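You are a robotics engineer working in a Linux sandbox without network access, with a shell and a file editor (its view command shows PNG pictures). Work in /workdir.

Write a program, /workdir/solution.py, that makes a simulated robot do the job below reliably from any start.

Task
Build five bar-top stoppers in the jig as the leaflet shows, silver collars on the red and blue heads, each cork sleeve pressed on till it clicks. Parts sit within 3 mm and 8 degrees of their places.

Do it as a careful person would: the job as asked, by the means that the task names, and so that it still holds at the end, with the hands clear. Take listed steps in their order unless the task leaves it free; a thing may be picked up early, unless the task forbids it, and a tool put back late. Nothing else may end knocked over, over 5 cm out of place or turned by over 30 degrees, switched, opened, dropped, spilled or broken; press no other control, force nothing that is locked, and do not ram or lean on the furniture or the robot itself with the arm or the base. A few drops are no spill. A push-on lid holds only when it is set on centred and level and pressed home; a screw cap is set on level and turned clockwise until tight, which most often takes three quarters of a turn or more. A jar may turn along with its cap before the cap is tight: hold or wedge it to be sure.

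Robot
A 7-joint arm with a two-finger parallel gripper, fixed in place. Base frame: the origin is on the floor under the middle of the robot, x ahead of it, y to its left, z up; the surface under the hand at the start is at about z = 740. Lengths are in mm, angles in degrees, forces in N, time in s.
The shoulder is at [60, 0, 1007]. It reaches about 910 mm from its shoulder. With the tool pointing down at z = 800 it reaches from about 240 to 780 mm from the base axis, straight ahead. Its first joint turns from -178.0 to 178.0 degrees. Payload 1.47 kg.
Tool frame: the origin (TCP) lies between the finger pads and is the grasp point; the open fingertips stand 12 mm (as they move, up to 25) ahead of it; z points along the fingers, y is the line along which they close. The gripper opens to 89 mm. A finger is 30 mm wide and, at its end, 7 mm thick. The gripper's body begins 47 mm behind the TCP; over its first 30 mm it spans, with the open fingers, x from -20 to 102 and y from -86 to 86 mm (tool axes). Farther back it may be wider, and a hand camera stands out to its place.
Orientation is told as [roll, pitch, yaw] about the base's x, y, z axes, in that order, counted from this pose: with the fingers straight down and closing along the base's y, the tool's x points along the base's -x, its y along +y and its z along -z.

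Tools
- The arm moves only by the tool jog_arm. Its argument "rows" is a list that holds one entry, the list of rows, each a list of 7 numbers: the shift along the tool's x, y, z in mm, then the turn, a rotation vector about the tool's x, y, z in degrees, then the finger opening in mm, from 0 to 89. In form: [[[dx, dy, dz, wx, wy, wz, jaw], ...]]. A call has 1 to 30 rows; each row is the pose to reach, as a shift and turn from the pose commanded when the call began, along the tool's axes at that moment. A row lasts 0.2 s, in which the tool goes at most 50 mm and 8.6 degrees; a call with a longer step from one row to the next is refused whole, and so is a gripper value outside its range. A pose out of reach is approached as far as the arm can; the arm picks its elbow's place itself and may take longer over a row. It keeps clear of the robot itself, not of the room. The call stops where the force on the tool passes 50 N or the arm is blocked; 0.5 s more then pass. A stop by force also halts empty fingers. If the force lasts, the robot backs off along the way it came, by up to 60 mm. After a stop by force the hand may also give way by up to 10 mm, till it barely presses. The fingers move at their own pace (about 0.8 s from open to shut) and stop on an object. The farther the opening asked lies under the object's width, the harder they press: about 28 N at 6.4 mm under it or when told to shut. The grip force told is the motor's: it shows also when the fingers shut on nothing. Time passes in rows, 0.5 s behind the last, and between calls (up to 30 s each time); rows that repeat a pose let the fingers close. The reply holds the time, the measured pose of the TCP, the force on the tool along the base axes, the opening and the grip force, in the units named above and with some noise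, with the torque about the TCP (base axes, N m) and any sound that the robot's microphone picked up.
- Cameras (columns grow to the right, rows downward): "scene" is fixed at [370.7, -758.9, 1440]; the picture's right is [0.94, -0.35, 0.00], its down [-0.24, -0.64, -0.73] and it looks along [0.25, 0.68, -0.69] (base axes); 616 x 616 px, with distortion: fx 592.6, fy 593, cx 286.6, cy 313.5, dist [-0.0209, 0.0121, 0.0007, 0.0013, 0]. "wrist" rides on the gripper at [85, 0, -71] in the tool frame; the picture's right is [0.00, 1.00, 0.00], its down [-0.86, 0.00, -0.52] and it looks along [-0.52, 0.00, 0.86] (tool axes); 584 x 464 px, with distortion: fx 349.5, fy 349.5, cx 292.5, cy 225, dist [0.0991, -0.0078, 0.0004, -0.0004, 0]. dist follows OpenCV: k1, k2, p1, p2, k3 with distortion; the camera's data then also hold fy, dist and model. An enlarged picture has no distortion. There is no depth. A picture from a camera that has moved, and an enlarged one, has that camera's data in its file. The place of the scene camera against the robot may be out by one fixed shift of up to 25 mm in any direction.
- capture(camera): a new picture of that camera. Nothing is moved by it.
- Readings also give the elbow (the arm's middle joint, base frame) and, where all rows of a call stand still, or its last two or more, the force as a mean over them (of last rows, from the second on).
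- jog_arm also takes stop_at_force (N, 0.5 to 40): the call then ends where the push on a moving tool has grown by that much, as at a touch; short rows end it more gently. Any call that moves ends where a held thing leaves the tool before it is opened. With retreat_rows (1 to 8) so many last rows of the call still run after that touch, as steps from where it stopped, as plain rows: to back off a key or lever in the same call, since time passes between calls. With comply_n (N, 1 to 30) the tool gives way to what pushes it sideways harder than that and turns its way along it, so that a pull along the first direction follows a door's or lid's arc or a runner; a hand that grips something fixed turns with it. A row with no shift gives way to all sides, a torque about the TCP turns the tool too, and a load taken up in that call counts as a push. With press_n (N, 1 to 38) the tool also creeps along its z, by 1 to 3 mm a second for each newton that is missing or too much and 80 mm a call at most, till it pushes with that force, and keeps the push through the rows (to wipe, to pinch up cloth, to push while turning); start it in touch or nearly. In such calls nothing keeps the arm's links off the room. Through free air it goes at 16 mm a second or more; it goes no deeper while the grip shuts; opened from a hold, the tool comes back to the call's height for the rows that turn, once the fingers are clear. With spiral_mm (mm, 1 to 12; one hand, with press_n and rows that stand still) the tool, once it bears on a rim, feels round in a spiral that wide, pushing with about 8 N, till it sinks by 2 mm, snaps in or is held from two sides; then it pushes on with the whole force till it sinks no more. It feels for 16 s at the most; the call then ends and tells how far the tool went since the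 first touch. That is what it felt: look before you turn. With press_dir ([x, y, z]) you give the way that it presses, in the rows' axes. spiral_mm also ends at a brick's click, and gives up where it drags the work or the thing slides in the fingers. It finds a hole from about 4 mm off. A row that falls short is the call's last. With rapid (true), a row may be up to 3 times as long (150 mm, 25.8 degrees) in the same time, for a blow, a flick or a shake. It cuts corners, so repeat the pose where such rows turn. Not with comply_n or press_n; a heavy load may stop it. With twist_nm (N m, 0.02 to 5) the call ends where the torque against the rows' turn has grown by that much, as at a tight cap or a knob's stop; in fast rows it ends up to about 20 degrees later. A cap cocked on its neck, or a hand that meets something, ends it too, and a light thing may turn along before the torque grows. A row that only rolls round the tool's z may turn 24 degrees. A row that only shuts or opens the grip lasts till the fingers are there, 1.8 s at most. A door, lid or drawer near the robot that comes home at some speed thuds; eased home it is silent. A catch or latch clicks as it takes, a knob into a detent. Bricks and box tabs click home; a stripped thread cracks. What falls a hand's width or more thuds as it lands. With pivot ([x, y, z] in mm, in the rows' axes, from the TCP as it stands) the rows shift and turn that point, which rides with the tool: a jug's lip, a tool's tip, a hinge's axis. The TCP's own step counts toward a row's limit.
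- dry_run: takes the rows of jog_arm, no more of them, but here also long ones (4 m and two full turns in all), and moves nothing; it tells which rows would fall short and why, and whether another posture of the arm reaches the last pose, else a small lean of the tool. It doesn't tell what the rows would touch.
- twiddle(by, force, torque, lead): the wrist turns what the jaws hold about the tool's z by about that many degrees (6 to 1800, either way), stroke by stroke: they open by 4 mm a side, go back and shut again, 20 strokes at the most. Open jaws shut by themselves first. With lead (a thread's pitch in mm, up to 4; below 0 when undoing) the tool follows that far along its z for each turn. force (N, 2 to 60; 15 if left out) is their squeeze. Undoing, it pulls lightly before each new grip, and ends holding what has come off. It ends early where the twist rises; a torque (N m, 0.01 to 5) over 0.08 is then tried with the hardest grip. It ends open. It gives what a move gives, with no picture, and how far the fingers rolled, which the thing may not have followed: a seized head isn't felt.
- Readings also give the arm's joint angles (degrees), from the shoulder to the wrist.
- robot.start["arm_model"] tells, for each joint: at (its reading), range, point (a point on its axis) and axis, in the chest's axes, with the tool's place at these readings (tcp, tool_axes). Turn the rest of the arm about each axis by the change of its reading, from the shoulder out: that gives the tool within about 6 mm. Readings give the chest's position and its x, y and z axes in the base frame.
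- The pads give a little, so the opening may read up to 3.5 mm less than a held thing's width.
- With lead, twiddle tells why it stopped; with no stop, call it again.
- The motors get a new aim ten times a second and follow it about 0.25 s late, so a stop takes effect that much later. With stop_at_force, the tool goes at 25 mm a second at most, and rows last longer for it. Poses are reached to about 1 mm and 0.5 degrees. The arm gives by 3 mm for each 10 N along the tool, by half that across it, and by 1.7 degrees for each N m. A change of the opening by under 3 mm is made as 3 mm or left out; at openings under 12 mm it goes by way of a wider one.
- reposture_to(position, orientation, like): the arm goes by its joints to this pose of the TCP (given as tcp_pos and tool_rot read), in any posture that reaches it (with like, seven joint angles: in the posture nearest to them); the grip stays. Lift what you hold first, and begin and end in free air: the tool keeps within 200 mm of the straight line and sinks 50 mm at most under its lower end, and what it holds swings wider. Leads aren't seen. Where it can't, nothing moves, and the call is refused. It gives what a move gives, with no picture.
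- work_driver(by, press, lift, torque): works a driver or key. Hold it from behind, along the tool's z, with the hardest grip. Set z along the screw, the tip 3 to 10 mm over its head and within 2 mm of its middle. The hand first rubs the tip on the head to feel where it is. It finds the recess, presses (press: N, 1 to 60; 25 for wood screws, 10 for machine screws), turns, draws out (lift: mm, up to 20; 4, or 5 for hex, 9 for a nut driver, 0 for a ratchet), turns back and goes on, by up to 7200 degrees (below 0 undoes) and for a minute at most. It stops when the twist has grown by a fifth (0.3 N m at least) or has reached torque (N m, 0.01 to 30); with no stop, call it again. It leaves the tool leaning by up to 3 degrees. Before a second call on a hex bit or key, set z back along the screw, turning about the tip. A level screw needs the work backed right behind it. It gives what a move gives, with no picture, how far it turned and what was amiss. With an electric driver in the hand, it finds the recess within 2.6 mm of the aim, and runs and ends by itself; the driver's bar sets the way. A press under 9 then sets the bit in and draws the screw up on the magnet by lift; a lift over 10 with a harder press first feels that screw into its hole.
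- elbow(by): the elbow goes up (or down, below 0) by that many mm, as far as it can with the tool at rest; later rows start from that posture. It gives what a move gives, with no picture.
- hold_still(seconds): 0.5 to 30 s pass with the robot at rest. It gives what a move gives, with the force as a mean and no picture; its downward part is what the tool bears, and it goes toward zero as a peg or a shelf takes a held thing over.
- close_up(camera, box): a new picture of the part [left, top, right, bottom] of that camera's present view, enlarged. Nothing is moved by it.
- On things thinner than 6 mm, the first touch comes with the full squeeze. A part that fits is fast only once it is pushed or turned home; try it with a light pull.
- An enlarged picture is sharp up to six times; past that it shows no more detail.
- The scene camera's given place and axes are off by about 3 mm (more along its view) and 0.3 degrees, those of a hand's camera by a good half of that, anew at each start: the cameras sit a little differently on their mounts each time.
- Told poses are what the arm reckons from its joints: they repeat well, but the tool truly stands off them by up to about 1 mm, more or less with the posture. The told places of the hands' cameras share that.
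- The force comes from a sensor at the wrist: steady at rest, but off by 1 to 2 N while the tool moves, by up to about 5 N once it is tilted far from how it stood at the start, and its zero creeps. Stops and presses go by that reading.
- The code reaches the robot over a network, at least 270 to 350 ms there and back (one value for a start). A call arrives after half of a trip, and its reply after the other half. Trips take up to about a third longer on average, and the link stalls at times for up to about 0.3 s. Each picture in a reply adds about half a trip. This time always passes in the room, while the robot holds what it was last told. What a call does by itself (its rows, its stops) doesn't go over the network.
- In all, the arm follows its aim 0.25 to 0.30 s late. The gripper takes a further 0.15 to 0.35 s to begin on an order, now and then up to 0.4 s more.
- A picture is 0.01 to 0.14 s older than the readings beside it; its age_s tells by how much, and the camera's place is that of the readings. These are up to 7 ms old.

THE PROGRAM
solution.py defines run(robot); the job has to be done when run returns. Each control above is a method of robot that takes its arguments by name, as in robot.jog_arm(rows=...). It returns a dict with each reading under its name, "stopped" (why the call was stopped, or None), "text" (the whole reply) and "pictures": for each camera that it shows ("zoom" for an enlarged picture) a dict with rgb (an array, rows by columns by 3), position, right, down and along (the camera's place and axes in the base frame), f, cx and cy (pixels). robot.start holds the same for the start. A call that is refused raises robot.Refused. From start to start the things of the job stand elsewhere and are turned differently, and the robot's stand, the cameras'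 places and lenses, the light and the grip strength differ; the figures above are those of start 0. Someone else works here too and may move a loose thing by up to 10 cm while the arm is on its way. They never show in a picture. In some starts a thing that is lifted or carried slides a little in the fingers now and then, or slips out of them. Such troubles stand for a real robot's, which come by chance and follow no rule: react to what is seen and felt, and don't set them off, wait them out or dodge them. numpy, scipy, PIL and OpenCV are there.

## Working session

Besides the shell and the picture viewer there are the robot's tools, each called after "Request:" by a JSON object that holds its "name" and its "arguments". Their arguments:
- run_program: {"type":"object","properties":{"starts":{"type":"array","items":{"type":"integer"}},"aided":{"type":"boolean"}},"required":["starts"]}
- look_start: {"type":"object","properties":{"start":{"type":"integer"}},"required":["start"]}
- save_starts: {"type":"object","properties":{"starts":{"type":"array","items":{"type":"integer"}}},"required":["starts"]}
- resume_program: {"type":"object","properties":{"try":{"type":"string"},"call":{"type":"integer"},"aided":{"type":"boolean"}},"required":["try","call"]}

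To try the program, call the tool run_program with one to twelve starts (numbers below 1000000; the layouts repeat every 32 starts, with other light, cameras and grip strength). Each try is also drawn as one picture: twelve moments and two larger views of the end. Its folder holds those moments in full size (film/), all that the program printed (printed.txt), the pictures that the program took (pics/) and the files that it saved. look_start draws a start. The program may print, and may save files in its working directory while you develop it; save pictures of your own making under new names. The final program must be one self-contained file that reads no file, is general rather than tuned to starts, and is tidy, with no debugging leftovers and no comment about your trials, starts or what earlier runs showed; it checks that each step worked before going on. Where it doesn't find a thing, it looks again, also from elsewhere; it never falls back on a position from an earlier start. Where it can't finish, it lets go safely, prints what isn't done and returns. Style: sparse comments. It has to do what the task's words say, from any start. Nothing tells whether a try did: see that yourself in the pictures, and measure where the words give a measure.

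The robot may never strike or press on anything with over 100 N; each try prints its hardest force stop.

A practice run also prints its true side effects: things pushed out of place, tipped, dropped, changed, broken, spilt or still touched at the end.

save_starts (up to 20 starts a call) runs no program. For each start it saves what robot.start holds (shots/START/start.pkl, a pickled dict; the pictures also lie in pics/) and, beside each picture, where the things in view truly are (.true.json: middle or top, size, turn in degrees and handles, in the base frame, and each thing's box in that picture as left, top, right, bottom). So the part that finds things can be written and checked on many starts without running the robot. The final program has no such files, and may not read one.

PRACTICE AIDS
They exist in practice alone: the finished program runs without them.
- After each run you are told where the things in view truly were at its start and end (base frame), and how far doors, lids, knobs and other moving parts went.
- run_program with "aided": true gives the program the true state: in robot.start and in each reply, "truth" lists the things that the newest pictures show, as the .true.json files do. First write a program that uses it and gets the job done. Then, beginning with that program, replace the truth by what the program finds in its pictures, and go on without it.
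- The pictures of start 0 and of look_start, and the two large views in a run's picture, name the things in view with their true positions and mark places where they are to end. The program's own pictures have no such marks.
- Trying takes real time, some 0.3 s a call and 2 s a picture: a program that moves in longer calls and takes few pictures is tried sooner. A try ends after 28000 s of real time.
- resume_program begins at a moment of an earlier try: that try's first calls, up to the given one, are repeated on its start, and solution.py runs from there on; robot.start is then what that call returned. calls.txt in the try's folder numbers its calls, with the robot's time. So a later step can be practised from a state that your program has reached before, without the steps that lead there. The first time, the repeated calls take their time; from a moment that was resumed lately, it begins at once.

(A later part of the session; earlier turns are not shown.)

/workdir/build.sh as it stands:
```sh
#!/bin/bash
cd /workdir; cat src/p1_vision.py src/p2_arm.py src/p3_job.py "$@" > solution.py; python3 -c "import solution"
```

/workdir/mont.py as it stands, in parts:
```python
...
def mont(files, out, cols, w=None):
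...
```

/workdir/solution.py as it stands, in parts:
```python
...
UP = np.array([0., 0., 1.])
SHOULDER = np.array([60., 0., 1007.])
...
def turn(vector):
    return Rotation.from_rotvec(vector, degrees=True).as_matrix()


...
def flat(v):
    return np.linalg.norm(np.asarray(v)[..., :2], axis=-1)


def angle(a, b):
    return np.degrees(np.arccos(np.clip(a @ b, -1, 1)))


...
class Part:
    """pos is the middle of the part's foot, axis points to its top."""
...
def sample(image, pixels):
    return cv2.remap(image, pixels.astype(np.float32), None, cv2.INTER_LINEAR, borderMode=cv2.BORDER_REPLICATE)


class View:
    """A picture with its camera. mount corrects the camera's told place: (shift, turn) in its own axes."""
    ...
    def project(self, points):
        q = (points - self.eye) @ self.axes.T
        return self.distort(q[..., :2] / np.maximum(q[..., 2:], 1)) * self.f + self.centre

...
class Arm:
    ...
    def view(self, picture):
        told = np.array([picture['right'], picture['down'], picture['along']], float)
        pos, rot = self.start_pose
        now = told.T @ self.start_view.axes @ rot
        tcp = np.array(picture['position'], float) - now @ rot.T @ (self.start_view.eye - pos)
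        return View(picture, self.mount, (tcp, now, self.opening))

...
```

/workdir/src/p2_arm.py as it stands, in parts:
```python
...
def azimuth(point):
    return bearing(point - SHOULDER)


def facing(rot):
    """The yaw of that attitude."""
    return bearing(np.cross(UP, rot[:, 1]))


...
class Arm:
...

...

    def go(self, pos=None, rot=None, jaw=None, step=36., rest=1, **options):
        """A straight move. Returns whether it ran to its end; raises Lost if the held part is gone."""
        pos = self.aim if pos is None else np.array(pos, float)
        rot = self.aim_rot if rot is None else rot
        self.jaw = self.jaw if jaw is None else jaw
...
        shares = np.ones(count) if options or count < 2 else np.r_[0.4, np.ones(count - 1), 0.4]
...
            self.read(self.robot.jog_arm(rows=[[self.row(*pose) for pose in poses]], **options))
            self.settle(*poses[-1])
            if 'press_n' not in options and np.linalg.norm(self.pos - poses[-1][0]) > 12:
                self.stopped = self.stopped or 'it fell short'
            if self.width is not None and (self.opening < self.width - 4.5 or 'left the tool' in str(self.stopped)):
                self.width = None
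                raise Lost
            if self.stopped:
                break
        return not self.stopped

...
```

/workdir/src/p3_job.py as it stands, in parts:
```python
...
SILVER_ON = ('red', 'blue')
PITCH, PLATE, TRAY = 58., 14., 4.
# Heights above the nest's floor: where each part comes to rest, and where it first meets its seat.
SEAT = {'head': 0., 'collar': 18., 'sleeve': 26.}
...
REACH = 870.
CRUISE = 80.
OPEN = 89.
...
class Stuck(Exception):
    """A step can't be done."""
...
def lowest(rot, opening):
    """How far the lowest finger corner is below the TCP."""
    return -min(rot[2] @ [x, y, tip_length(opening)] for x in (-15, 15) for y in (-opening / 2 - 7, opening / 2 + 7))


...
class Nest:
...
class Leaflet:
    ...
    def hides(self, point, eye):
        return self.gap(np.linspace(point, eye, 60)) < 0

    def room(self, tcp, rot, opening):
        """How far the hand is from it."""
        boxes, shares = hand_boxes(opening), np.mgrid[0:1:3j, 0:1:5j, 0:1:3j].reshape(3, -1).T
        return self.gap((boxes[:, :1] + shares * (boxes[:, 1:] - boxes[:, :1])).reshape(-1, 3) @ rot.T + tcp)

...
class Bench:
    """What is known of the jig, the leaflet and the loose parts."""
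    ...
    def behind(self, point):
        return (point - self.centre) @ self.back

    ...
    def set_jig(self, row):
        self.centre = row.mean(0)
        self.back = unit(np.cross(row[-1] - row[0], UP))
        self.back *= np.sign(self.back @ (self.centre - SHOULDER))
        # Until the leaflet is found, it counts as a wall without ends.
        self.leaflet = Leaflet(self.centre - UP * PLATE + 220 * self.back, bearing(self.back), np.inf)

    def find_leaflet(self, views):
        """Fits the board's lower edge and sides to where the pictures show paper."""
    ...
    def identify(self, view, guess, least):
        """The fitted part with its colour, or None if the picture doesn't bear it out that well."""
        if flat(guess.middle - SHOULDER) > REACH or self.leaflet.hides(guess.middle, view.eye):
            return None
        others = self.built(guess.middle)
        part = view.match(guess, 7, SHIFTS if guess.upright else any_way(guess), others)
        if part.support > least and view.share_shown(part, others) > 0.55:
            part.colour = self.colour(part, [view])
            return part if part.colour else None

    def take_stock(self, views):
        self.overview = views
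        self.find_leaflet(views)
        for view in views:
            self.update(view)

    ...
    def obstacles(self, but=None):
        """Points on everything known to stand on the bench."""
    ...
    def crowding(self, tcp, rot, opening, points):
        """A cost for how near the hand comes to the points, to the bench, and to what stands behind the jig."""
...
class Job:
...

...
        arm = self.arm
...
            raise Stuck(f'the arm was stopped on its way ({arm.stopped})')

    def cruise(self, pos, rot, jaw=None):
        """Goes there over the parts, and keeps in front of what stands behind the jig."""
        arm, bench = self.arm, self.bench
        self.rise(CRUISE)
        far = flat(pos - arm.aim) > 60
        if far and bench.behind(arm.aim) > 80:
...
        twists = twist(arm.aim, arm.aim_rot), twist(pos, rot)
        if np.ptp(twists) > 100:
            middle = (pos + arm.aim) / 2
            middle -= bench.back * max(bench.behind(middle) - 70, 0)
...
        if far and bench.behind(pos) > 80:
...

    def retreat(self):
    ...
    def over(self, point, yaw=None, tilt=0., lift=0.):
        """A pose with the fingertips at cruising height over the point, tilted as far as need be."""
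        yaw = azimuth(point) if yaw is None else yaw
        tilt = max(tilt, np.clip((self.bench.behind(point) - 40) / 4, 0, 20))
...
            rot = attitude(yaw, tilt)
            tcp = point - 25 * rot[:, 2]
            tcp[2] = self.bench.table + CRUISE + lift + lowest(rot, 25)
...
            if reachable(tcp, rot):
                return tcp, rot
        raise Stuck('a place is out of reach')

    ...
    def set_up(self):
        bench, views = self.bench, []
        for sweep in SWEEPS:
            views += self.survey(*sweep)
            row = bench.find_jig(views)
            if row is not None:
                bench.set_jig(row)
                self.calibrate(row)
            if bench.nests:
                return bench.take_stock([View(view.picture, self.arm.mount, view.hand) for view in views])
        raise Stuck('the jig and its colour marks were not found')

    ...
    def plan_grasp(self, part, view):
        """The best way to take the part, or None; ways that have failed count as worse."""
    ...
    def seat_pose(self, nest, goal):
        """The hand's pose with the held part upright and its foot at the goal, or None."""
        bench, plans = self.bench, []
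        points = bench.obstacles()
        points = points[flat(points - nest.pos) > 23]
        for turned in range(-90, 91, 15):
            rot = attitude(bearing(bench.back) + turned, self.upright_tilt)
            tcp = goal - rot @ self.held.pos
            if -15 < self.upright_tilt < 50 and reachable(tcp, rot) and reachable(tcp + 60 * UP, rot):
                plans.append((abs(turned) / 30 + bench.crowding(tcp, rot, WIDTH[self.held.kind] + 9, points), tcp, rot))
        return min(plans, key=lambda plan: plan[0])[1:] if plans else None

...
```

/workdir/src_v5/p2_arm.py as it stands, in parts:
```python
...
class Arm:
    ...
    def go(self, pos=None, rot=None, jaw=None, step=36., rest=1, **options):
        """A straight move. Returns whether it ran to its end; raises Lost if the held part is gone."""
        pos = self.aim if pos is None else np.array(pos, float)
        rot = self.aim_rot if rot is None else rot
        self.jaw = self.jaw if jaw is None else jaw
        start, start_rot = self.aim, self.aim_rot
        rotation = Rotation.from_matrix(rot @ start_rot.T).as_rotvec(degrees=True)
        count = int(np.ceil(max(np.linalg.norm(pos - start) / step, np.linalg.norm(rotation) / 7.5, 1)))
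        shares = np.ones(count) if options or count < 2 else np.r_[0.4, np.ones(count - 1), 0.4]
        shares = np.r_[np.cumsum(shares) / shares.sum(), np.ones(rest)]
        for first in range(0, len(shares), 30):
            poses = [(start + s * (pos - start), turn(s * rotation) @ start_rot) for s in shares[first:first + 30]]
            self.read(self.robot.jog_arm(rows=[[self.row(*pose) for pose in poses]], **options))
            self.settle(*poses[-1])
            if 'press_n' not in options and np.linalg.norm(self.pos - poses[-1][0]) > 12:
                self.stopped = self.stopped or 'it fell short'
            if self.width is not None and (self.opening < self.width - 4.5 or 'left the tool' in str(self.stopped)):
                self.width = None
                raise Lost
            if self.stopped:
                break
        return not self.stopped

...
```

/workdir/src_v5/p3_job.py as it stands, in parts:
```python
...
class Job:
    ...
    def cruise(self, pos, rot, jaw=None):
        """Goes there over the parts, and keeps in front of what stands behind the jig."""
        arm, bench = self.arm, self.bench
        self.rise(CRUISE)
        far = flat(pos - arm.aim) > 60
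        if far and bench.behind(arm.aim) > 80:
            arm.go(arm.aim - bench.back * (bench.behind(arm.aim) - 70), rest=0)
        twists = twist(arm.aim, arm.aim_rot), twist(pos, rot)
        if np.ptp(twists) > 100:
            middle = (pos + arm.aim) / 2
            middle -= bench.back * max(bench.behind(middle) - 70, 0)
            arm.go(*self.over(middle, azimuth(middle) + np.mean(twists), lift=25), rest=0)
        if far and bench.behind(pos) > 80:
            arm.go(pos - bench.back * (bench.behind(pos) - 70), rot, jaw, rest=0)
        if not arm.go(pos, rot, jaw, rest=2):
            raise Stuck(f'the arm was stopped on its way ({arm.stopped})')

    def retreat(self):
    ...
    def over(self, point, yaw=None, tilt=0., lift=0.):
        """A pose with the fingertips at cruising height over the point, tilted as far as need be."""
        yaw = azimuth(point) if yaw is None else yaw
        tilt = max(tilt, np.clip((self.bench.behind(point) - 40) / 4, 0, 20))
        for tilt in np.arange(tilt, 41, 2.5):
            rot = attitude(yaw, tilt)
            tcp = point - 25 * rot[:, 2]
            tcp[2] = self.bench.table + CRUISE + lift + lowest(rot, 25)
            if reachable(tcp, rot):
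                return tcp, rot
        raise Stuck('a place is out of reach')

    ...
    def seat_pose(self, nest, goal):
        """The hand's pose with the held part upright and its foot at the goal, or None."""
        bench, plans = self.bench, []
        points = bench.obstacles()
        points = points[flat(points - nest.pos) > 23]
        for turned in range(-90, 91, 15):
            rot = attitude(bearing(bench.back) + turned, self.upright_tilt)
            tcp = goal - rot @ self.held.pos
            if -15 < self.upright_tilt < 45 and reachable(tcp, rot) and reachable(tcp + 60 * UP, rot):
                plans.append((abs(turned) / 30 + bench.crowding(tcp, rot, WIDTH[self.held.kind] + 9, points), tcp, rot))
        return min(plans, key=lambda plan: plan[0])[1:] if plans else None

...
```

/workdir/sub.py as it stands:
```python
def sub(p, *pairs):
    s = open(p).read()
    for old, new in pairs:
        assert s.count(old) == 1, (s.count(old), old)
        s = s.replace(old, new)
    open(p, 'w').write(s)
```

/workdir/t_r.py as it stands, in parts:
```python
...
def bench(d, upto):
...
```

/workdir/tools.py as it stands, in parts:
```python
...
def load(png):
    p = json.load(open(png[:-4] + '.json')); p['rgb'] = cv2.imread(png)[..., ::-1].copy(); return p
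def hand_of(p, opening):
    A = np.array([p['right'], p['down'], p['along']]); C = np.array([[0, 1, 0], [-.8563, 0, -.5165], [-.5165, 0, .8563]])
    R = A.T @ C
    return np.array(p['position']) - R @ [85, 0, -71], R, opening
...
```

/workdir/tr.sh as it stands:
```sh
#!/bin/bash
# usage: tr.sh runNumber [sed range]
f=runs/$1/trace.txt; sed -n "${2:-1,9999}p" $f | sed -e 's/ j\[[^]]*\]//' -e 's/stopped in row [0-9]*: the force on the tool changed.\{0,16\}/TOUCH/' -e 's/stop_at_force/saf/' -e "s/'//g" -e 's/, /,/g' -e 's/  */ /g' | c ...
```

```bash
cd /workdir && python3 - <<'EOF'
from sub import sub
sub('src/p2_arm.py',
('''    def go(self, pos=None''', '''    def course(self, pos, rot, shares):
        """Poses at those shares of the straight way there."""
        rotation = Rotation.from_matrix(rot @ self.aim_rot.T).as_rotvec(degrees=True)
        return [(self.aim + share * (pos - self.aim), turn(share * rotation) @ self.aim_rot) for share in shares]

    def go(self, pos=None'''),
('''        start, start_rot = self.aim, self.aim_rot
        rotation = Rotation.from_matrix(rot @ start_rot.T).as_rotvec(degrees=True)
        count = int(np.ceil(max(np.linalg.norm(pos - start) / step, np.linalg.norm(rotation) / 7.5, 1)))
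''', '''        rotation = np.degrees(Rotation.from_matrix(rot @ self.aim_rot.T).magnitude())
        count = int(np.ceil(max(np.linalg.norm(pos - self.aim) / step, rotation / 7.5, 1)))
'''),
('''        shares = np.r_[np.cumsum(shares) / shares.sum(), np.ones(rest)]
        for first in range(0, len(shares), 30):
            poses = [(start + s * (pos - start), turn(s * rotation) @ start_rot) for s in shares[first:first + 30]]
''', '''        course = self.course(pos, rot, np.r_[np.cumsum(shares) / shares.sum(), np.ones(rest)])
        for first in range(0, len(course), 30):
            poses = course[first:first + 30]
'''),
)
sub('src/p3_job.py',
('''    def cruise(self, pos, rot, jaw=None):
''', '''    def skirt(self, pos, rot, jaw=None, rest=0):
        """A straight move, made higher up if it would pass too near the leaflet."""
        arm = self.arm
        opening = max(arm.opening, jaw or 0)
        lift = max(self.bench.leaflet.lift(*pose, opening) for pose in arm.course(pos, rot, np.linspace(0, 1, 12)))
        legs = [(arm.aim + UP * lift, None, None), (pos + UP * lift, rot, jaw)] if lift else []
        if not all(arm.go(*leg, rest=rest) for leg in legs + [(pos, rot, jaw)]):
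            raise Stuck(f'the arm was stopped on its way ({arm.stopped})')

    def cruise(self, pos, rot, jaw=None):
'''),
('''            arm.go(arm.aim - bench.back * (bench.behind(arm.aim) - 70), rest=0)
''', '''            self.skirt(arm.aim - bench.back * (bench.behind(arm.aim) - 70), arm.aim_rot)
'''),
('''            arm.go(*self.over(middle, azimuth(middle) + np.mean(twists), lift=25), rest=0)
''', '''            self.skirt(*self.over(middle, azimuth(middle) + np.mean(twists), lift=25))
'''),
('''            arm.go(pos - bench.back * (bench.behind(pos) - 70), rot, jaw, rest=0)
        if not arm.go(pos, rot, jaw, rest=2):
            raise Stuck(f'the arm was stopped on its way ({arm.stopped})')
''', '''            self.skirt(pos - bench.back * (bench.behind(pos) - 70), rot, jaw)
        self.skirt(pos, rot, jaw, rest=2)
'''),
('''        for tilt in np.arange(tilt, 41, 2.5):
''', '''        for tilt in np.arange(tilt, 48, 2.5):
'''),
('''            tcp[2] = self.bench.table + CRUISE + lift + lowest(rot, 25)
''', '''            tcp[2] = self.bench.table + CRUISE + lift + lowest(rot, 25)
            tcp[2] += self.bench.leaflet.lift(tcp, rot, OPEN)
'''),
('''            if -15 < self.upright_tilt < 45 and''', '''            if -15 < self.upright_tilt < 50 and'''),
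)
EOF
./build.sh; sed -n '/# Moving about/,/# Finding things/p' src/p3_job.py
cat > t_reach.py <<'EOF'
from tools import *
import solution as S, pickle
R={d[5:]:(P,c,back,grey) for d,P,c,back,grey in pickle.load(open('tmp/leafprep.pkl','rb'))}
P,c,back,grey=R['022_start29']
views=[S.View(p:=load(f),hand=hand_of(p,89)) for f in P[:5]]
b=S.Bench(views[0]); row=np.array([c+k*58*np.cross(back,S.UP) for k in range(-2,3)]); b.set_jig(row); b.grey=grey
b.nests=[S.Nest(p,col,[]) for p,col in zip(row,S.HEAD_COLOURS)]
b.take_stock(views)
for p in b.loose: print(p.kind,p.colour,p.pos,round(p.support,2))
j=S.Job.__new__(S.Job); j.bench=b; j.failed=[]
S.clutter=lambda *a:0
def show(part):
    try: tcp,rot=j.over(part.middle); o=f'over {tcp} tilt {S.angle(-rot[:,2],S.UP):.0f}'
    except S.Stuck: o='over none'
    g=j.plan_grasp(part,None)
    print(part.pos,o, g and f'grip {g.tcp} yaw {S.facing(g.rot):.0f} tilt {S.angle(-g.rot[:,2],S.UP):.0f} open {g.opening} room {b.leaflet.room(g.tcp,g.rot,g.opening):.0f} crowd {b.crowding(g.tcp,g.rot,g.opening,b.obstacles(part)):.0f}')
b.loose=[]
for xy in [(862,-202),(862,-180),(840,-180),(820,-160),(800,-160),(800,-200),(880,-202),(790,340),(760,0),(745,0),(720,0),(700,0),(640,0)]:
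    show(S.Part('collar',[*xy,740]))
EOF
python3 t_reach.py
```

```text
    # Moving about

    def rise(self, height):
        """Lifts the fingertips, and what they hold, to that height above the bench."""
        arm = self.arm
        low = arm.aim[2] - lowest(arm.aim_rot, arm.opening)
        if self.held:
            low = min(low, self.held.placed(arm.aim, arm.aim_rot).span[0])
        if low < self.bench.table + height - 4:
            arm.go(arm.aim + UP * (self.bench.table + height - low), step=15, rest=0)

    def skirt(self, pos, rot, jaw=None, rest=0):
        """A straight move, made higher up if it would pass too near the leaflet."""
        arm = self.arm
        opening = max(arm.opening, jaw or 0)
        lift = max(self.bench.leaflet.lift(*pose, opening) for pose in arm.course(pos, rot, np.linspace(0, 1, 12)))
        legs = [(arm.aim + UP * lift, None, None), (pos + UP * lift, rot, jaw)] if lift else []
        if not all(arm.go(*leg, rest=rest) for leg in legs + [(pos, rot, jaw)]):
            raise Stuck(f'the arm was stopped on its way ({arm.stopped})')

    def cruise(self, pos, rot, jaw=None):
        """Goes there over the parts, and keeps in front of what stands behind the jig."""
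        arm, bench = self.arm, self.bench
        self.rise(CRUISE)
        far = flat(pos - arm.aim) > 60
        if far and bench.behind(arm.aim) > 80:
            self.skirt(arm.aim - bench.back * (bench.behind(arm.aim) - 70), arm.aim_rot)
        twists = twist(arm.aim, arm.aim_rot), twist(pos, rot)
        if np.ptp(twists) > 100:
            middle = (pos + arm.aim) / 2
            middle -= bench.back * max(bench.behind(middle) - 70, 0)
            self.skirt(*self.over(middle, azimuth(middle) + np.mean(twists), lift=25))
        if far and bench.behind(pos) > 80:
            self.skirt(pos - bench.back * (bench.behind(pos) - 70), rot, jaw)
        self.skirt(pos, rot, jaw, rest=2)

    def retreat(self):
        """Draws the hand up, and away from what stands behind the jig."""
        arm, bench = self.arm, self.bench
        self.rise(CRUISE)
        if arm.pos[2] < bench.table + 200:
            inward = max(bench.behind(arm.aim), 0) * bench.back
            arm.go(np.r_[(arm.aim - inward)[:2], bench.table + 220], jaw=None if self.held else OPEN)

    def park(self):
        bench = self.bench
        self.retreat()
        self.arm.unwind(bench.centre - 60 * bench.back + 230 * UP, attitude(bearing(bench.back), 20))

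    def over(self, point, yaw=None, tilt=0., lift=0.):
        """A pose with the fingertips at cruising height over the point, tilted as far as need be."""
        yaw = azimuth(point) if yaw is None else yaw
        tilt = max(tilt, np.clip((self.bench.behind(point) - 40) / 4, 0, 20))
        for tilt in np.arange(tilt, 48, 2.5):
            rot = attitude(yaw, tilt)
            tcp = point - 25 * rot[:, 2]
            tcp[2] = self.bench.table + CRUISE + lift + lowest(rot, 25)
            tcp[2] += self.bench.leaflet.lift(tcp, rot, OPEN)
            if reachable(tcp, rot):
                return tcp, rot
        raise Stuck('a place is out of reach')

    # Finding things
head black [513.23 431.83 742.62] 0.91
head green [470.7  364.68 743.3 ] 0.83
head white [434.96 417.35 745.89] 0.73
head red [505.16 314.71 744.39] 0.87
head blue [548.59 380.41 744.27] 0.77
collar silver [584.16 185.28 740.02] 0.56
collar gold [679.37 104.01 741.47] 0.83
collar gold [681.68 191.06 740.74] 0.83
collar silver [701.99  30.94 741.85] 0.82
sleeve cork [ 555.42 -279.44  743.69] 0.98
collar silver [ 864.7  -201.21  740.49] 0.85
collar gold [505.89  25.26 740.  ] 0.84
sleeve cork [ 547.92 -339.85  744.21] 0.98
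sleeve cork [ 615.65 -381.5   744.31] 0.98
sleeve cork [ 624.1  -317.46  744.24] 0.98
sleeve cork [ 539.7  -401.76  744.59] 0.97
collar silver [ 586.15 -140.75  740.07] 0.65
[ 862. -202.  740.] over [ 849.88 -198.95  928.98] tilt 30 grip [ 854.11 -204.24  769.47] yaw 16 tilt 38 open 40.0 room 14 crowd 59
[ 862. -180.  740.] over [ 849.8  -177.26  968.98] tilt 30 grip [ 851.26 -185.55  768.81] yaw 27 tilt 45 open 40.0 room 11 crowd 72
[ 840. -180.  740.] over [ 829.71 -177.62  928.82] tilt 25 grip [ 833.37 -182.03  769.59] yaw 17 tilt 35 open 40.0 room 12 crowd 61
[ 820. -160.  740.] over [ 811.63 -158.24  898.43] tilt 20 grip [ 811.93 -169.    768.81] yaw 48 tilt 45 open 33.0 room 6 crowd 130
[ 800. -160.  740.] over [ 791.64 -158.19  868.43] tilt 20 grip [ 788.49 -163.69  768.81] yaw 18 tilt 45 open 33.0 room 5 crowd 86
[ 800. -200.  740.] over [ 791.75 -197.77  848.43] tilt 20 grip [ 793.1  -199.38  769.59] yaw -5 tilt 35 open 40.0 room 24 crowd 0
[ 880. -202.  740.] over [ 866.08 -198.57  968.92] tilt 35 grip [ 868.39 -205.36  768.81] yaw 16 tilt 45 open 40.0 room 17 crowd 64
[790. 340. 740.] over [781.33 335.96 848.65] tilt 23 grip [780.55 340.83 769.31] yaw -5 tilt 40 open 33.0 room 12 crowd 4
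[760.   0. 740.] over [751.45   0.   848.43] tilt 20 grip [747.91   0.   768.81] yaw -0 tilt 45 open 40.0 room 12 crowd 5
[745.   0. 740.] over [736.45   0.   848.43] tilt 20 grip [744.26   0.   769.32] yaw -0 tilt 23 open 40.0 room 14 crowd 1
[720.   0. 740.] over [711.45   0.   848.43] tilt 20 grip [720.     0.   765.46] yaw -90 tilt 0 open 40.0 room 25 crowd 2
[700.   0. 740.] over [692.04   0.   848.29] tilt 19 grip [700.     0.   765.46] yaw -80 tilt 0 open 40.0 room 41 crowd 0
[640.   0. 740.] over [638.44   0.   845.69] tilt 4 grip [639.97   0.   767.21] yaw -0 tilt 8 open 40.0 room 78 crowd 0
```

```bash
cd /workdir && python3 - <<'EOF'
from sub import sub
sub('src/p3_job.py',
('''        if not all(arm.go(*leg, rest=rest) for leg in legs + [(pos, rot, jaw)]):
            raise Stuck(f'the arm was stopped on its way ({arm.stopped})')
''', '''        return all(arm.go(*leg, rest=rest) for leg in legs + [(pos, rot, jaw)])
'''),
('''        self.skirt(pos, rot, jaw, rest=2)
''', '''        if not self.skirt(pos, rot, jaw, rest=2):
            raise Stuck(f'the arm was stopped on its way ({arm.stopped})')
'''),
('''        self.overview = views
        self.find_leaflet(views)
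''', '''        self.overview = views
'''),
('''                return bench.take_stock([View(view.picture, self.arm.mount, view.hand) for view in views])
''', '''                views = [View(view.picture, self.arm.mount, view.hand) for view in views]
                bench.find_leaflet(views)
                bench.take_stock(views)
                return
'''),
('''        if flat(guess.middle - SHOULDER) > REACH or self.leaflet.hides(guess.middle, view.eye):
            return None
''', '''        bolt = np.hypot(abs((guess.middle - self.centre) @ self.along) - BOLTS, self.behind(guess.middle)) < 9
        if bolt or flat(guess.middle - SHOULDER) > REACH or self.leaflet.hides(guess.middle, view.eye):
            return None
'''),
('''PITCH, PLATE, TRAY = 58., 14., 4.
''', '''PITCH, BOLTS, PLATE, TRAY = 58., 161., 14., 4.
'''),
)
EOF
./build.sh; cat > t_bolt.py <<'EOF'
from tools import *
import solution as S, pickle
from mont import mont
R={d[5:]:(P,c,back,grey) for d,P,c,back,grey in pickle.load(open('tmp/leafprep.pkl','rb'))}
ims=[]
for k in ('022_start29','021_start20','022_start30'):
    P,c,back,grey=R[k]; v=S.View(load(P[8])); al=np.cross(back,S.UP)
    for s in(-1,1):
        g=np.array([[c+s*(161+a)*al+b*back-10*S.UP for a in np.arange(-30,30,.2)] for b in np.arange(30,-30,-.2)])
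        im=S.sample(v.rgb,v.project(g))[...,::-1].copy(); cv2.circle(im,(150,150),45,(0,0,255),1); ims.append(im)
mont(ims,'/tmp/b.png',6)
EOF
python3 t_bolt.py
```

```text
(no output)
```

View /tmp/b.png

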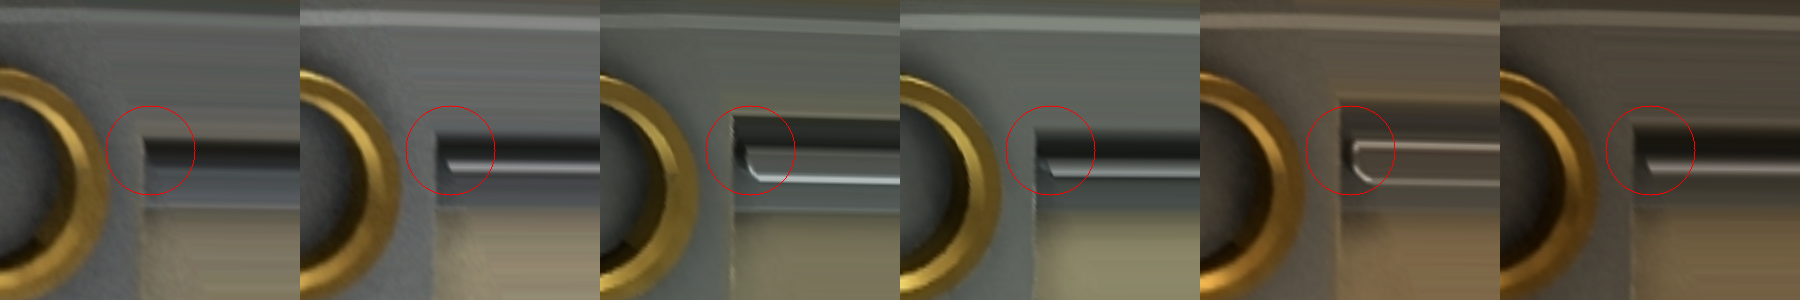

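```bash
cd /workdir && sed -i 's/v=S.View(load(P\[8\])); al=np.cross(back,S.UP)/v=min((S.View(load(f)) for f in P[:5]),key=lambda v:S.flat(v.eye-c)); al=np.cross(back,S.UP)/' t_bolt.py && python3 t_bolt.py
```

```text
(no output)
```

View /tmp/b.png

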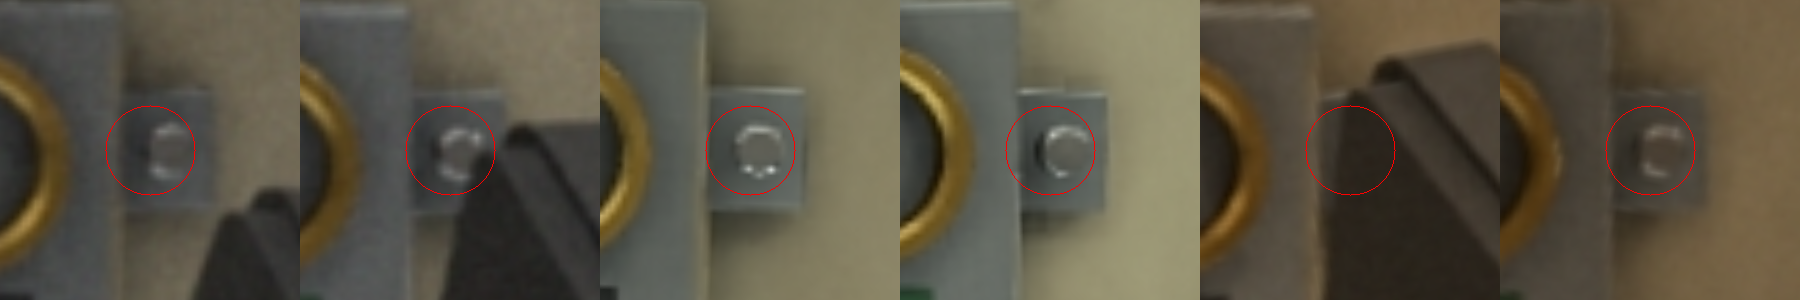

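```bash
cd /workdir && sed -i 's/58., 161., 14., 4./58., 162., 14., 4./' src/p3_job.py && ./build.sh src/dev.py
```

```text
(no output)
```

Request:
{"name": "run_program", "arguments": {"starts": [29,61,93,49,57,55]}}

```text
start 29: the program ran to its end; ended at 903 s after 393 calls; force stops 0; side effects: none; picture: runs/025_start29/film.png
truly, at the start (base frame, mm): stopper head middle [512.0, 431.0, 766.0], turned -56.0 degrees; stopper collar middle [679.0, 102.0, 744.0], turned 72.0 degrees; stopper head middle [505.0, 313.0, 766.0], turned -56.0 degrees; stopper collar middle [862.0, -202.0, 744.0], turned 49.0 degrees; stopper head middle [436.0, 416.0, 766.0], turned -56.0 degrees; stopper collar middle [681.0, 189.0, 744.0], turned -129.0 degrees; stopper head middle [548.0, 378.0, 766.0], turned -56.0 degrees; stopper collar middle [701.0, 29.0, 744.0], turned -34.0 degrees; stopper head middle [471.0, 364.0, 766.0], turned -56.0 degrees; stopper collar middle [506.0, 23.0, 744.0], turned 66.0 degrees; cork sleeve middle [555.0, -278.0, 756.0], turned -98.0 degrees; cork sleeve middle [547.0, -340.0, 756.0], turned -98.0 degrees; cork sleeve middle [538.0, -401.0, 756.0], turned -98.0 degrees; cork sleeve middle [622.0, -318.0, 756.0], turned -98.0 degrees; cork sleeve middle [614.0, -381.0, 756.0], turned -98.0 degrees; sleeve tray middle [582.0, -345.0, 747.0], turned -98.0 degrees
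truly, at the end (base frame, mm): stopper head middle [585.0, 136.0, 776.0], turned -101.0 degrees; stopper collar middle [585.0, 136.0, 776.0], turned 131.0 degrees; stopper head middle [585.0, 78.0, 776.0], turned -92.0 degrees; stopper collar middle [585.0, -38.0, 776.0], turned 37.0 degrees; stopper head middle [585.0, 20.0, 776.0], turned -94.0 degrees; stopper collar middle [585.0, -96.0, 776.0], turned -41.0 degrees; stopper head middle [585.0, -38.0, 776.0], turned -97.0 degrees; stopper collar middle [585.0, 78.0, 776.0], turned 13.0 degrees; stopper head middle [585.0, -96.0, 776.0], turned -86.0 degrees; stopper collar middle [585.0, 20.0, 776.0], turned 112.0 degrees; cork sleeve middle [585.0, 136.0, 793.0], turned -105.0 degrees; cork sleeve middle [585.0, 20.0, 793.0], turned -111.0 degrees; cork sleeve middle [585.0, -96.0, 793.0], turned -110.0 degrees; cork sleeve middle [585.0, 78.0, 793.0], turned -98.0 degrees; cork sleeve middle [585.0, -38.0, 793.0], turned -111.0 degrees; leaflet middle [874.0, 83.0, 873.0], turned -93.0 degrees
All five stoppers are built, and each sleeve clicked.

start 61: the program ran to its end; ended at 1056 s after 418 calls; force stops 0; side effects: none; picture: runs/025_start61/film.png
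truly, at the start (base frame, mm): stopper head middle [512.0, 431.0, 766.0], turned -56.0 degrees; stopper collar middle [679.0, 102.0, 744.0], turned 72.0 degrees; stopper head middle [505.0, 313.0, 766.0], turned -56.0 degrees; stopper collar middle [862.0, -202.0, 744.0], turned 49.0 degrees; stopper head middle [436.0, 416.0, 766.0], turned -56.0 degrees; stopper collar middle [681.0, 189.0, 744.0], turned -129.0 degrees; stopper head middle [548.0, 378.0, 766.0], turned -56.0 degrees; stopper collar middle [701.0, 29.0, 744.0], turned -34.0 degrees; stopper head middle [471.0, 364.0, 766.0], turned -56.0 degrees; stopper collar middle [506.0, 23.0, 744.0], turned 66.0 degrees; cork sleeve middle [555.0, -278.0, 756.0], turned -98.0 degrees; cork sleeve middle [547.0, -340.0, 756.0], turned -98.0 degrees; cork sleeve middle [538.0, -401.0, 756.0], turned -98.0 degrees; cork sleeve middle [622.0, -318.0, 756.0], turned -98.0 degrees; cork sleeve middle [614.0, -381.0, 756.0], turned -98.0 degrees; sleeve tray middle [582.0, -345.0, 747.0], turned -98.0 degrees
truly, at the end (base frame, mm): stopper head middle [585.0, 136.0, 776.0], turned -90.0 degrees; stopper collar middle [585.0, 136.0, 776.0], turned 105.0 degrees; stopper head middle [585.0, 78.0, 776.0], turned -91.0 degrees; stopper collar middle [585.0, -38.0, 776.0], turned 45.0 degrees; stopper head middle [585.0, 20.0, 776.0], turned -101.0 degrees; stopper collar middle [585.0, -96.0, 776.0], turned -98.0 degrees; stopper head middle [585.0, -38.0, 776.0], turned -89.0 degrees; stopper collar middle [585.0, 78.0, 776.0], turned 15.0 degrees; stopper head middle [585.0, -96.0, 776.0], turned -83.0 degrees; stopper collar middle [586.0, 21.0, 776.0], turned 94.0 degrees; cork sleeve middle [585.0,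 136.0, 793.0], turned -140.0 degrees; cork sleeve middle [585.0, 20.0, 793.0], turned -119.0 degrees; cork sleeve middle [585.0, -96.0, 793.0], turned -107.0 degrees; cork sleeve middle [585.0, 78.0, 793.0], turned -108.0 degrees; cork sleeve middle [585.0, -38.0, 793.0], turned -108.0 degrees; leaflet middle [874.0, 83.0, 873.0], turned -93.0 degrees
All five stoppers are built, and each sleeve clicked.

start 93: the program ran to its end; ended at 846 s after 365 calls; force stops 0; side effects: none; picture: runs/025_start93/film.png
truly, at the start (base frame, mm): stopper head middle [512.0, 431.0, 766.0], turned -56.0 degrees; stopper collar middle [679.0, 102.0, 744.0], turned 72.0 degrees; stopper head middle [505.0, 313.0, 766.0], turned -56.0 degrees; stopper collar middle [862.0, -202.0, 744.0], turned 49.0 degrees; stopper head middle [436.0, 416.0, 766.0], turned -56.0 degrees; stopper collar middle [681.0, 189.0, 744.0], turned -129.0 degrees; stopper head middle [548.0, 378.0, 766.0], turned -56.0 degrees; stopper collar middle [701.0, 29.0, 744.0], turned -34.0 degrees; stopper head middle [471.0, 364.0, 766.0], turned -56.0 degrees; stopper collar middle [506.0, 23.0, 744.0], turned 66.0 degrees; cork sleeve middle [555.0, -278.0, 756.0], turned -98.0 degrees; cork sleeve middle [547.0, -340.0, 756.0], turned -98.0 degrees; cork sleeve middle [538.0, -401.0, 756.0], turned -98.0 degrees; cork sleeve middle [622.0, -318.0, 756.0], turned -98.0 degrees; cork sleeve middle [614.0, -381.0, 756.0], turned -98.0 degrees; head tray middle [500.0, 384.0, 747.0], turned -56.0 degrees
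truly, at the end (base frame, mm): stopper head middle [585.0, 136.0, 776.0], turned -102.0 degrees; stopper collar middle [585.0, 136.0, 776.0], turned 113.0 degrees; stopper head middle [585.0, 78.0, 776.0], turned -90.0 degrees; stopper collar middle [585.0, -38.0, 776.0], turned 34.0 degrees; stopper head middle [585.0, 20.0, 776.0], turned -98.0 degrees; stopper collar middle [585.0, -96.0, 776.0], turned -66.0 degrees; stopper head middle [585.0, -38.0, 776.0], turned -97.0 degrees; stopper collar middle [584.0, 78.0, 776.0], turned 34.0 degrees; stopper head middle [585.0, -96.0, 776.0], turned -95.0 degrees; stopper collar middle [584.0, 20.0, 776.0], turned 6.0 degrees; cork sleeve middle [585.0, 136.0, 793.0], turned -108.0 degrees; cork sleeve middle [585.0, 20.0, 793.0], turned -109.0 degrees; cork sleeve middle [585.0, -96.0, 793.0], turned -107.0 degrees; cork sleeve middle [585.0, 78.0, 793.0], turned -108.0 degrees; cork sleeve middle [585.0, -38.0, 793.0], turned -112.0 degrees; leaflet middle [874.0, 83.0, 873.0], turned -93.0 degrees
All five stoppers are built, and each sleeve clicked.

start 49: the program ran to its end; ended at 939 s after 394 calls; force stops 0; side effects: none; picture: runs/025_start49/film.png
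truly, at the start (base frame, mm): stopper head middle [553.0, 405.0, 766.0], turned -81.0 degrees; stopper collar middle [661.0, 78.0, 744.0], turned 39.0 degrees; stopper head middle [496.0, 301.0, 766.0], turned -81.0 degrees; stopper collar middle [478.0, 59.0, 744.0], turned -114.0 degrees; stopper head middle [477.0, 424.0, 766.0], turned -81.0 degrees; stopper collar middle [798.0, 268.0, 744.0], turned 54.0 degrees; stopper head middle [563.0, 342.0, 766.0], turned -81.0 degrees; stopper collar middle [655.0, -144.0, 744.0], turned 140.0 degrees; stopper head middle [487.0, 363.0, 766.0], turned -81.0 degrees; stopper collar middle [681.0, 14.0, 744.0], turned 5.0 degrees; cork sleeve middle [574.0, -275.0, 756.0], turned -111.0 degrees; cork sleeve middle [551.0, -333.0, 756.0], turned -111.0 degrees; cork sleeve middle [529.0, -391.0, 756.0], turned -111.0 degrees; cork sleeve middle [630.0, -329.0, 756.0], turned -111.0 degrees; cork sleeve middle [607.0, -389.0, 756.0], turned -111.0 degrees; head tray middle [522.0, 368.0, 747.0], turned -81.0 degrees
truly, at the end (base frame, mm): stopper head middle [585.0, 136.0, 776.0], turned -114.0 degrees; stopper collar middle [585.0, 20.0, 776.0], turned 63.0 degrees; stopper head middle [585.0, 78.0, 776.0], turned -102.0 degrees; stopper collar middle [585.0, 78.0, 776.0], turned -151.0 degrees; stopper head middle [585.0, 20.0, 776.0], turned -132.0 degrees; stopper collar middle [586.0, 136.0, 776.0], turned 54.0 degrees; stopper head middle [585.0, -38.0, 776.0], turned -120.0 degrees; stopper collar middle [585.0, -38.0, 776.0], turned -165.0 degrees; stopper head middle [585.0, -96.0, 776.0], turned -120.0 degrees; stopper collar middle [585.0, -96.0, 776.0], turned 37.0 degrees; cork sleeve middle [585.0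, -96.0, 793.0], turned -137.0 degrees; cork sleeve middle [585.0, 20.0, 793.0], turned -128.0 degrees; cork sleeve middle [585.0, 136.0, 793.0], turned -121.0 degrees; cork sleeve middle [585.0, -38.0, 793.0], turned -120.0 degrees; cork sleeve middle [585.0, 78.0, 793.0], turned -107.0 degrees; leaflet middle [876.0, -15.0, 873.0], turned -90.0 degrees
All five stoppers are built, and each sleeve clicked.

start 57: the program ran to its end; ended at 983 s after 394 calls; force stops 0; side effects: none; picture: runs/025_start57/film.png
truly, at the start (base frame, mm): stopper head middle [597.0, 410.0, 766.0], turned -65.0 degrees; stopper collar middle [700.0, 20.0, 744.0], turned 25.0 degrees; stopper head middle [572.0, 295.0, 766.0], turned -65.0 degrees; stopper collar middle [707.0, 105.0, 744.0], turned -29.0 degrees; stopper head middle [519.0, 407.0, 766.0], turned -65.0 degrees; stopper collar middle [643.0, 119.0, 744.0], turned -1.0 degrees; stopper head middle [624.0, 352.0, 766.0], turned -65.0 degrees; stopper collar middle [688.0, 197.0, 744.0], turned 31.0 degrees; stopper head middle [546.0, 351.0, 766.0], turned -65.0 degrees; stopper collar middle [770.0, 311.0, 744.0], turned 136.0 degrees; cork sleeve middle [553.0, -229.0, 756.0], turned -91.0 degrees; cork sleeve middle [552.0, -291.0, 756.0], turned -91.0 degrees; cork sleeve middle [551.0, -353.0, 756.0], turned -91.0 degrees; cork sleeve middle [624.0, -260.0, 756.0], turned -91.0 degrees; cork sleeve middle [624.0, -324.0, 756.0], turned -91.0 degrees; sleeve tray middle [588.0, -292.0, 747.0], turned -91.0 degrees
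truly, at the end (base frame, mm): stopper head middle [585.0, 136.0, 776.0], turned -86.0 degrees; stopper collar middle [585.0, -96.0, 776.0], turned 78.0 degrees; stopper head middle [585.0, 78.0, 776.0], turned -82.0 degrees; stopper collar middle [585.0, -38.0, 776.0], turned 24.0 degrees; stopper head middle [585.0, 20.0, 776.0], turned -100.0 degrees; stopper collar middle [585.0, 20.0, 776.0], turned 26.0 degrees; stopper head middle [585.0, -38.0, 776.0], turned -82.0 degrees; stopper collar middle [585.0, 78.0, 776.0], turned 66.0 degrees; stopper head middle [585.0, -96.0, 776.0], turned -61.0 degrees; stopper collar middle [585.0, 136.0, 776.0], turned 166.0 degrees; cork sleeve middle [585.0, -96.0, 793.0], turned -114.0 degrees; cork sleeve middle [585.0, 20.0, 793.0], turned -117.0 degrees; cork sleeve middle [585.0, 136.0, 793.0], turned -111.0 degrees; cork sleeve middle [585.0, -38.0, 793.0], turned -108.0 degrees; cork sleeve middle [585.0, 78.0, 793.0], turned -103.0 degrees; leaflet middle [849.0, -3.0, 873.0], turned -90.0 degrees
All five stoppers are built, and each sleeve clicked.

start 55: the program ran to its end; ended at 920 s after 393 calls; force stops 0; side effects: none; picture: runs/025_start55/film.png
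truly, at the start (base frame, mm): stopper head middle [740.0, 276.0, 766.0], turned -92.0 degrees; stopper collar middle [775.0, 45.0, 744.0], turned 78.0 degrees; stopper head middle [664.0, 185.0, 766.0], turned -92.0 degrees; stopper collar middle [607.0, -44.0, 744.0], turned -70.0 degrees; stopper head middle [670.0, 309.0, 766.0], turned -92.0 degrees; stopper collar middle [456.0, 177.0, 744.0], turned -56.0 degrees; stopper head middle [738.0, 212.0, 766.0], turned -92.0 degrees; stopper collar middle [561.0, 42.0, 744.0], turned 151.0 degrees; stopper head middle [667.0, 247.0, 766.0], turned -92.0 degrees; stopper collar middle [775.0, 92.0, 744.0], turned 101.0 degrees; cork sleeve middle [553.0, -333.0, 756.0], turned -77.0 degrees; cork sleeve middle [567.0, -393.0, 756.0], turned -77.0 degrees; cork sleeve middle [580.0, -454.0, 756.0], turned -77.0 degrees; cork sleeve middle [630.0, -346.0, 756.0], turned -77.0 degrees; cork sleeve middle [644.0, -409.0, 756.0], turned -77.0 degrees; sleeve tray middle [602.0, -385.0, 747.0], turned -77.0 degrees
truly, at the end (base frame, mm): stopper head middle [685.0, 36.0, 776.0], turned -116.0 degrees; stopper collar middle [685.0, 36.0, 776.0], turned 135.0 degrees; stopper head middle [685.0, -22.0, 776.0], turned -114.0 degrees; stopper collar middle [685.0, -22.0, 776.0], turned -22.0 degrees; stopper head middle [685.0, -80.0, 776.0], turned -119.0 degrees; stopper collar middle [686.0, -196.0, 776.0], turned -46.0 degrees; stopper head middle [685.0, -138.0, 776.0], turned -109.0 degrees; stopper collar middle [685.0, -138.0, 776.0], turned 139.0 degrees; stopper head middle [685.0, -196.0, 776.0], turned -121.0 degrees; stopper collar middle [685.0, -80.0, 776.0], turned 106.0 degrees; cork sleeve middle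 [685.0, -22.0, 793.0], turned -82.0 degrees; cork sleeve middle [685.0, -138.0, 793.0], turned -89.0 degrees; cork sleeve middle [685.0, -196.0, 793.0], turned -100.0 degrees; cork sleeve middle [685.0, 36.0, 793.0], turned -74.0 degrees; cork sleeve middle [685.0, -80.0, 793.0], turned -76.0 degrees; leaflet middle [937.0, -121.0, 873.0], turned -91.0 degrees
All five stoppers are built, and each sleeve clicked.
```

```bash
cd /workdir && python3 anom.py 025; for s in 29 61 93; do grep -n "^locate (collar, silver" runs/025_start$s/trace.txt | cut -c1-260; done; n=$(grep -n "^locate (collar, silver" runs/025_start29/trace.txt | sed -n 2p | cut -d: -f1); ./tr.sh 025_start29 $((n-6)),$((n+34)) 200
```

```text
025_start29 grip 27 spirals 3 snaps 5 repos 11 | @194 grasp collar gold  False; @261 push_top sleeve cork  None; @299 slide sleeve [0.1 0.  1.4] 1deg; @319 push_top sleeve cork  None; @378 push_top sleeve cork  None | All five stoppers are built, and each sleeve clicked.
025_start49 grip 28 spirals 15 snaps 5 repos 6 | @136 resight collar; @136 slide collar [ 0.5 -0.  -0.4] 6deg; @251 push_top sleeve cork  None; @285 push_top sleeve cork  None; @321 push_top sleeve cork  None; @379 push_top sleeve cork  None | All five stoppers are built, and each sleeve clicked.
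025_start55 grip 22 spirals 16 snaps 5 repos 6 | @27 resolve head ax[0. 0. 1.] s0.74> 4s; @76 slide head [-0.2  0.1  2.3] -1deg; @144 resight collar; @144 slide collar [-1.8 -0.  -2.2] -17deg; @150 resight collar; @150 slide collar [-0.5  0.  -1.1] -7deg; @205 resolve collar ax[0. 0. 1.] s0.79> 3s; @298 push_top sleeve cork  None; @378 push_top sleeve cork  None | All five stoppers are built, and each sleeve clicked.
025_start57 grip 28 spirals 6 snaps 5 repos 6 | @23 grasp head green  False; @248 push_top sleeve cork  None; @283 push_top sleeve cork  None; @318 push_top sleeve cork  None; @379 push_top sleeve cork  None | All five stoppers are built, and each sleeve clicked.
025_start61 grip 27 spirals 20 snaps 5 repos 6 | @137 resight collar; @137 slide collar [-1.8 -0.  -1.2] -14deg; @165 resight collar; @165 slide collar [-1.1 -0.  -1.4] -16deg; @214 resight collar; @214 slide collar [-0.4  0.   3.4] 6deg; @220 resight collar; @220 slide collar [ 3.  -0.1 -4.9] -9deg; @226 resight collar; @226 slide collar [ 1.  -0.  -2.3] -2deg; @287 push_top sleeve cork  None; @344 push_top sleeve cork  None; @380 push_top sleeve cork  None | All five stoppers are built, and each sleeve clicked.
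025_start93 grip 22 spirals 3 snaps 5 repos 6 | @155 grasp collar gold  False; @249 push_top sleeve cork  None; @328 push_top sleeve cork  None | All five stoppers are built, and each sleeve clicked.
221:locate (collar, silver, [584.41  77.68 754.59]) -> (<collar silver [701.62  28.46 744.46] ax[0. 0. 1.] s0.75>, <grip 12.9 [701.12  29.01 773.77] <yaw -47 tilt 22.5> 40.0>)
289:locate (collar, silver, [584.72 -38.68 754.58]) -> (<collar silver [ 861.33 -202.33  741.25] ax[0. 0. 1.] s0.76>, <grip 19.7 [ 853.44 -204.57  770.73] <yaw 16 tilt 37.5> 40.0>)
241:locate (collar, silver, [585.09  78.45 755.43]) -> (<collar silver [702.83  29.41 746.14] ax[0. 0. 1.] s0.72>, <grip 11.3 [702.34  29.79 775.24] <yaw -37 tilt 20.0> 40.0>)
322:locate (collar, silver, [585.94 -37.62 755.4 ]) -> (<collar silver [ 862.12 -200.93  741.62] ax[0. 0. 1.] s0.69>, <grip 19.7 [ 854.23 -203.19  771.1 ] <yaw 16 tilt 37.5> 40.0>)
223:locate (collar, silver, [583.89  78.28 755.23]) -> (<collar silver [701.34  29.18 745.98] ax[0. 0. 1.] s0.81>, <grip 13.6 [701.06  29.87 775.29] <yaw -67 tilt 22.5> 40.0>)
304:locate (collar, silver, [584.34 -38.01 755.19]) -> (<collar silver [ 861.48 -201.45  742.92] ax[0. 0. 1.] s0.76>, <grip 19.8 [ 853.59 -203.7   772.39] <yaw 16 tilt 37.5> 40.0>)
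inspect (<nest white [584.56 19.5 754.58]>,2) -> None
stack white 2 of 2 False
 [167] t358.7 jog_ p[654.4,-199.6,949.9] r[0.1,30.0,165.9] F[0.8,1.3,0.3] o88.8 g0.1 
 [168] t361.4 jog_ p[849.9,-198.5,950.2] r[-0.1,30.2,165.8] F[0.8,1.3,0.2] o88.8 g0.1 
 [169] capture 
plan_grasp (<collar silver [ 861.33 -202.33 741.25] ax[0. 0. 1.] s0.76>,view) -> <grip 19.7 [ 853.44 -204.57 770.73] <yaw 16 tilt 37.5> 40.0>
locate (collar,silver,[584.72 -38.68 754.58]) -> (<collar silver [ 861.33 -202.33 741.25] ax[0. 0. 1.] s0.76>,<grip 19.7 [ 853.44 -204.57 770.73] <yaw 16 tilt 37.5> 40.0>)
 [170] t365.0 jog_ p[850.3,-198.7,990.5] r[-0.1,30.3,165.8] F[1.1,1.3,0.2] o88.8 g0.1 
 [171] t367.5 jog_ p[853.1,-204.5,889.2] r[0.0,37.5,-164.3] F[1.1,1.0,0.5] o40.0 g0.0 
 [172] t369.4 jog_ p[853.7,-205.0,848.7] r[-0.1,37.5,-164.3] F[1.1,1.3,0.4] o40.0 g0.0 
 [173] t373.0 jog_ {saf: 4} p[853.2,-204.6,786.9] r[-0.1,37.5,-164.3] F[1.2,1.1,0.3] o40.0 g0.1 
 [174] close_up 
 match@174 <collar silver [ 861.58 -202.44 741.05] ax[0. 0. 1.] s0.93> d[ 0.24 -0.11 -0.21]
 [175] t374.7 jog_ p[853.2,-204.6,787.1] r[0.0,37.5,-164.3] F[1.0,1.0,0.6] o40.0 g0.2 
 [176] t376.7 jog_ {saf: 3.5} p[854.1,-205.4,770.5] r[0.0,37.5,-164.3] F[1.2,1.3,0.3] o40.0 g0.0 
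 [177] t379.6 jog_ p[853.6,-205.2,770.9] r[0.1,37.6,-164.2] F[1.5,0.7,2.5] o25.9 g27.0 
 [178] close_up 
 match@178 <collar silver [ 862.06 -203.2 740.58] ax[0. 0. 1.] s0.91> d[ 0.53 -0.75 0. ]
fit_held (view,<collar silver [-11.36 0.26 29.24] ax[ 0.61 0. -0.79] s0.91>) -> <collar silver [-10.99 0.25 28.85] ax[ 0.61 0. -0.79] s0.92>
grasp (<collar silver [ 861.33 -202.33 741.25] ax[0. 0. 1.] s0.76>,<grip 19.7 [ 853.44 -204.57 770.73] <yaw 16 tilt 37.5> 40.0>) -> True
held <collar silver [-11.36 0.26 29.24] ax[ 0.61 0. -0.79] s0.91>
 [179] t382.5 jog_ p[853.8,-205.4,850.6] r[0.0,37.5,-164.2] F[1.1,0.6,0.4] o25.9 g27.3 
 [180] t384.8 jog_ p[655.1,-205.7,850.2] r[0.0,37.5,-164.3] F[1.4,1.3,0.3] o25.9 g27.5 
 [181] t387.4 jog_ p[575.3,-38.5,851.0] r[0.0,37.5,-179.6] F[0.8,1.2,0.2] o25.9 g27.1 
 [182] close_up 
fit_held (view,<collar silver [-11.36 0.26 29.24] ax[ 0.61 0. -0.79] s0.91>) -> <collar silver [-10.93 0.26 28.92] ax[ 0.61 0. -0.79] s0.94>
 match@182 <head blue [584.2 -39.12 754.75] ax[0. 0. 1.] s0.78> d[-0.19 -0.43 0.17]
sight (<nest blue [584.72 -38.68 754.58]>) -> [584.2 -39.12 772.58]
held <collar silver [-11.29 0.26 29.31] ax[ 0.61 0. -0.79] s0.91>
 [183] t390.0 jog_ {saf: 8} p[574.7,-38.6,835.2] r[0.0,37.5,-179.6] F[1.4,1.1,0.3] o25.9 g27.1 
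 [184] t394.7 jog_ {saf: 4} p[575.1,-38.8,802.9] r[0.0,37.5,-179.6] F[1.1,1.3,1.0] o25.7 g26.8 stopped in row 19: TOUCH 
insert (<nest blue [584.72 -38.68 754.58]>) -> True
 [185] t396.4 jog_ p[575.1,-38.8,802.9] r[0.0,37.5,-179.6] F[1.2,0.9,0.4] o34.3 g0.0 
 [186] t398.3 jog_ p[575.4,-38.8,849.5] r[0.0,37.6,-179.6] F[1.1,1.4,0.4] o34.3 g0.1 
 [187] t401.0 jog_ p[584.6,-39.2,845.2] r[-0.2,0.1,-179.9] F[0.5,1.0,0.2] o88.8 g0.1 
 [188] close_up 
 match@188 <collar silver [584.24 -39.15 772.58] ax[0. 0. 1.] s0.93> d[-0.16 -0.46 0. ]
inspect (<nest blue [584.72 -38.68 754.58]>,2) -> None
stack blue 2 of 2 False
 [189] t404.1 jog_ p[654.4,185.9,847.9] r[-0.1,14.0,-163.4] F[0.7,0.8,0.3] o88.8 g0.0 
 [190] t405.4 jog_ p[663.4,185.7,848.0] r[0.1,14.5,-163.0] F[0.8,1.2,0.3] o88.8 g0.0 {out of reach,approached as far as the arm can: row 1 (row 1: the arm is stretched; short by 11.0 mm and 0.0 degree
```

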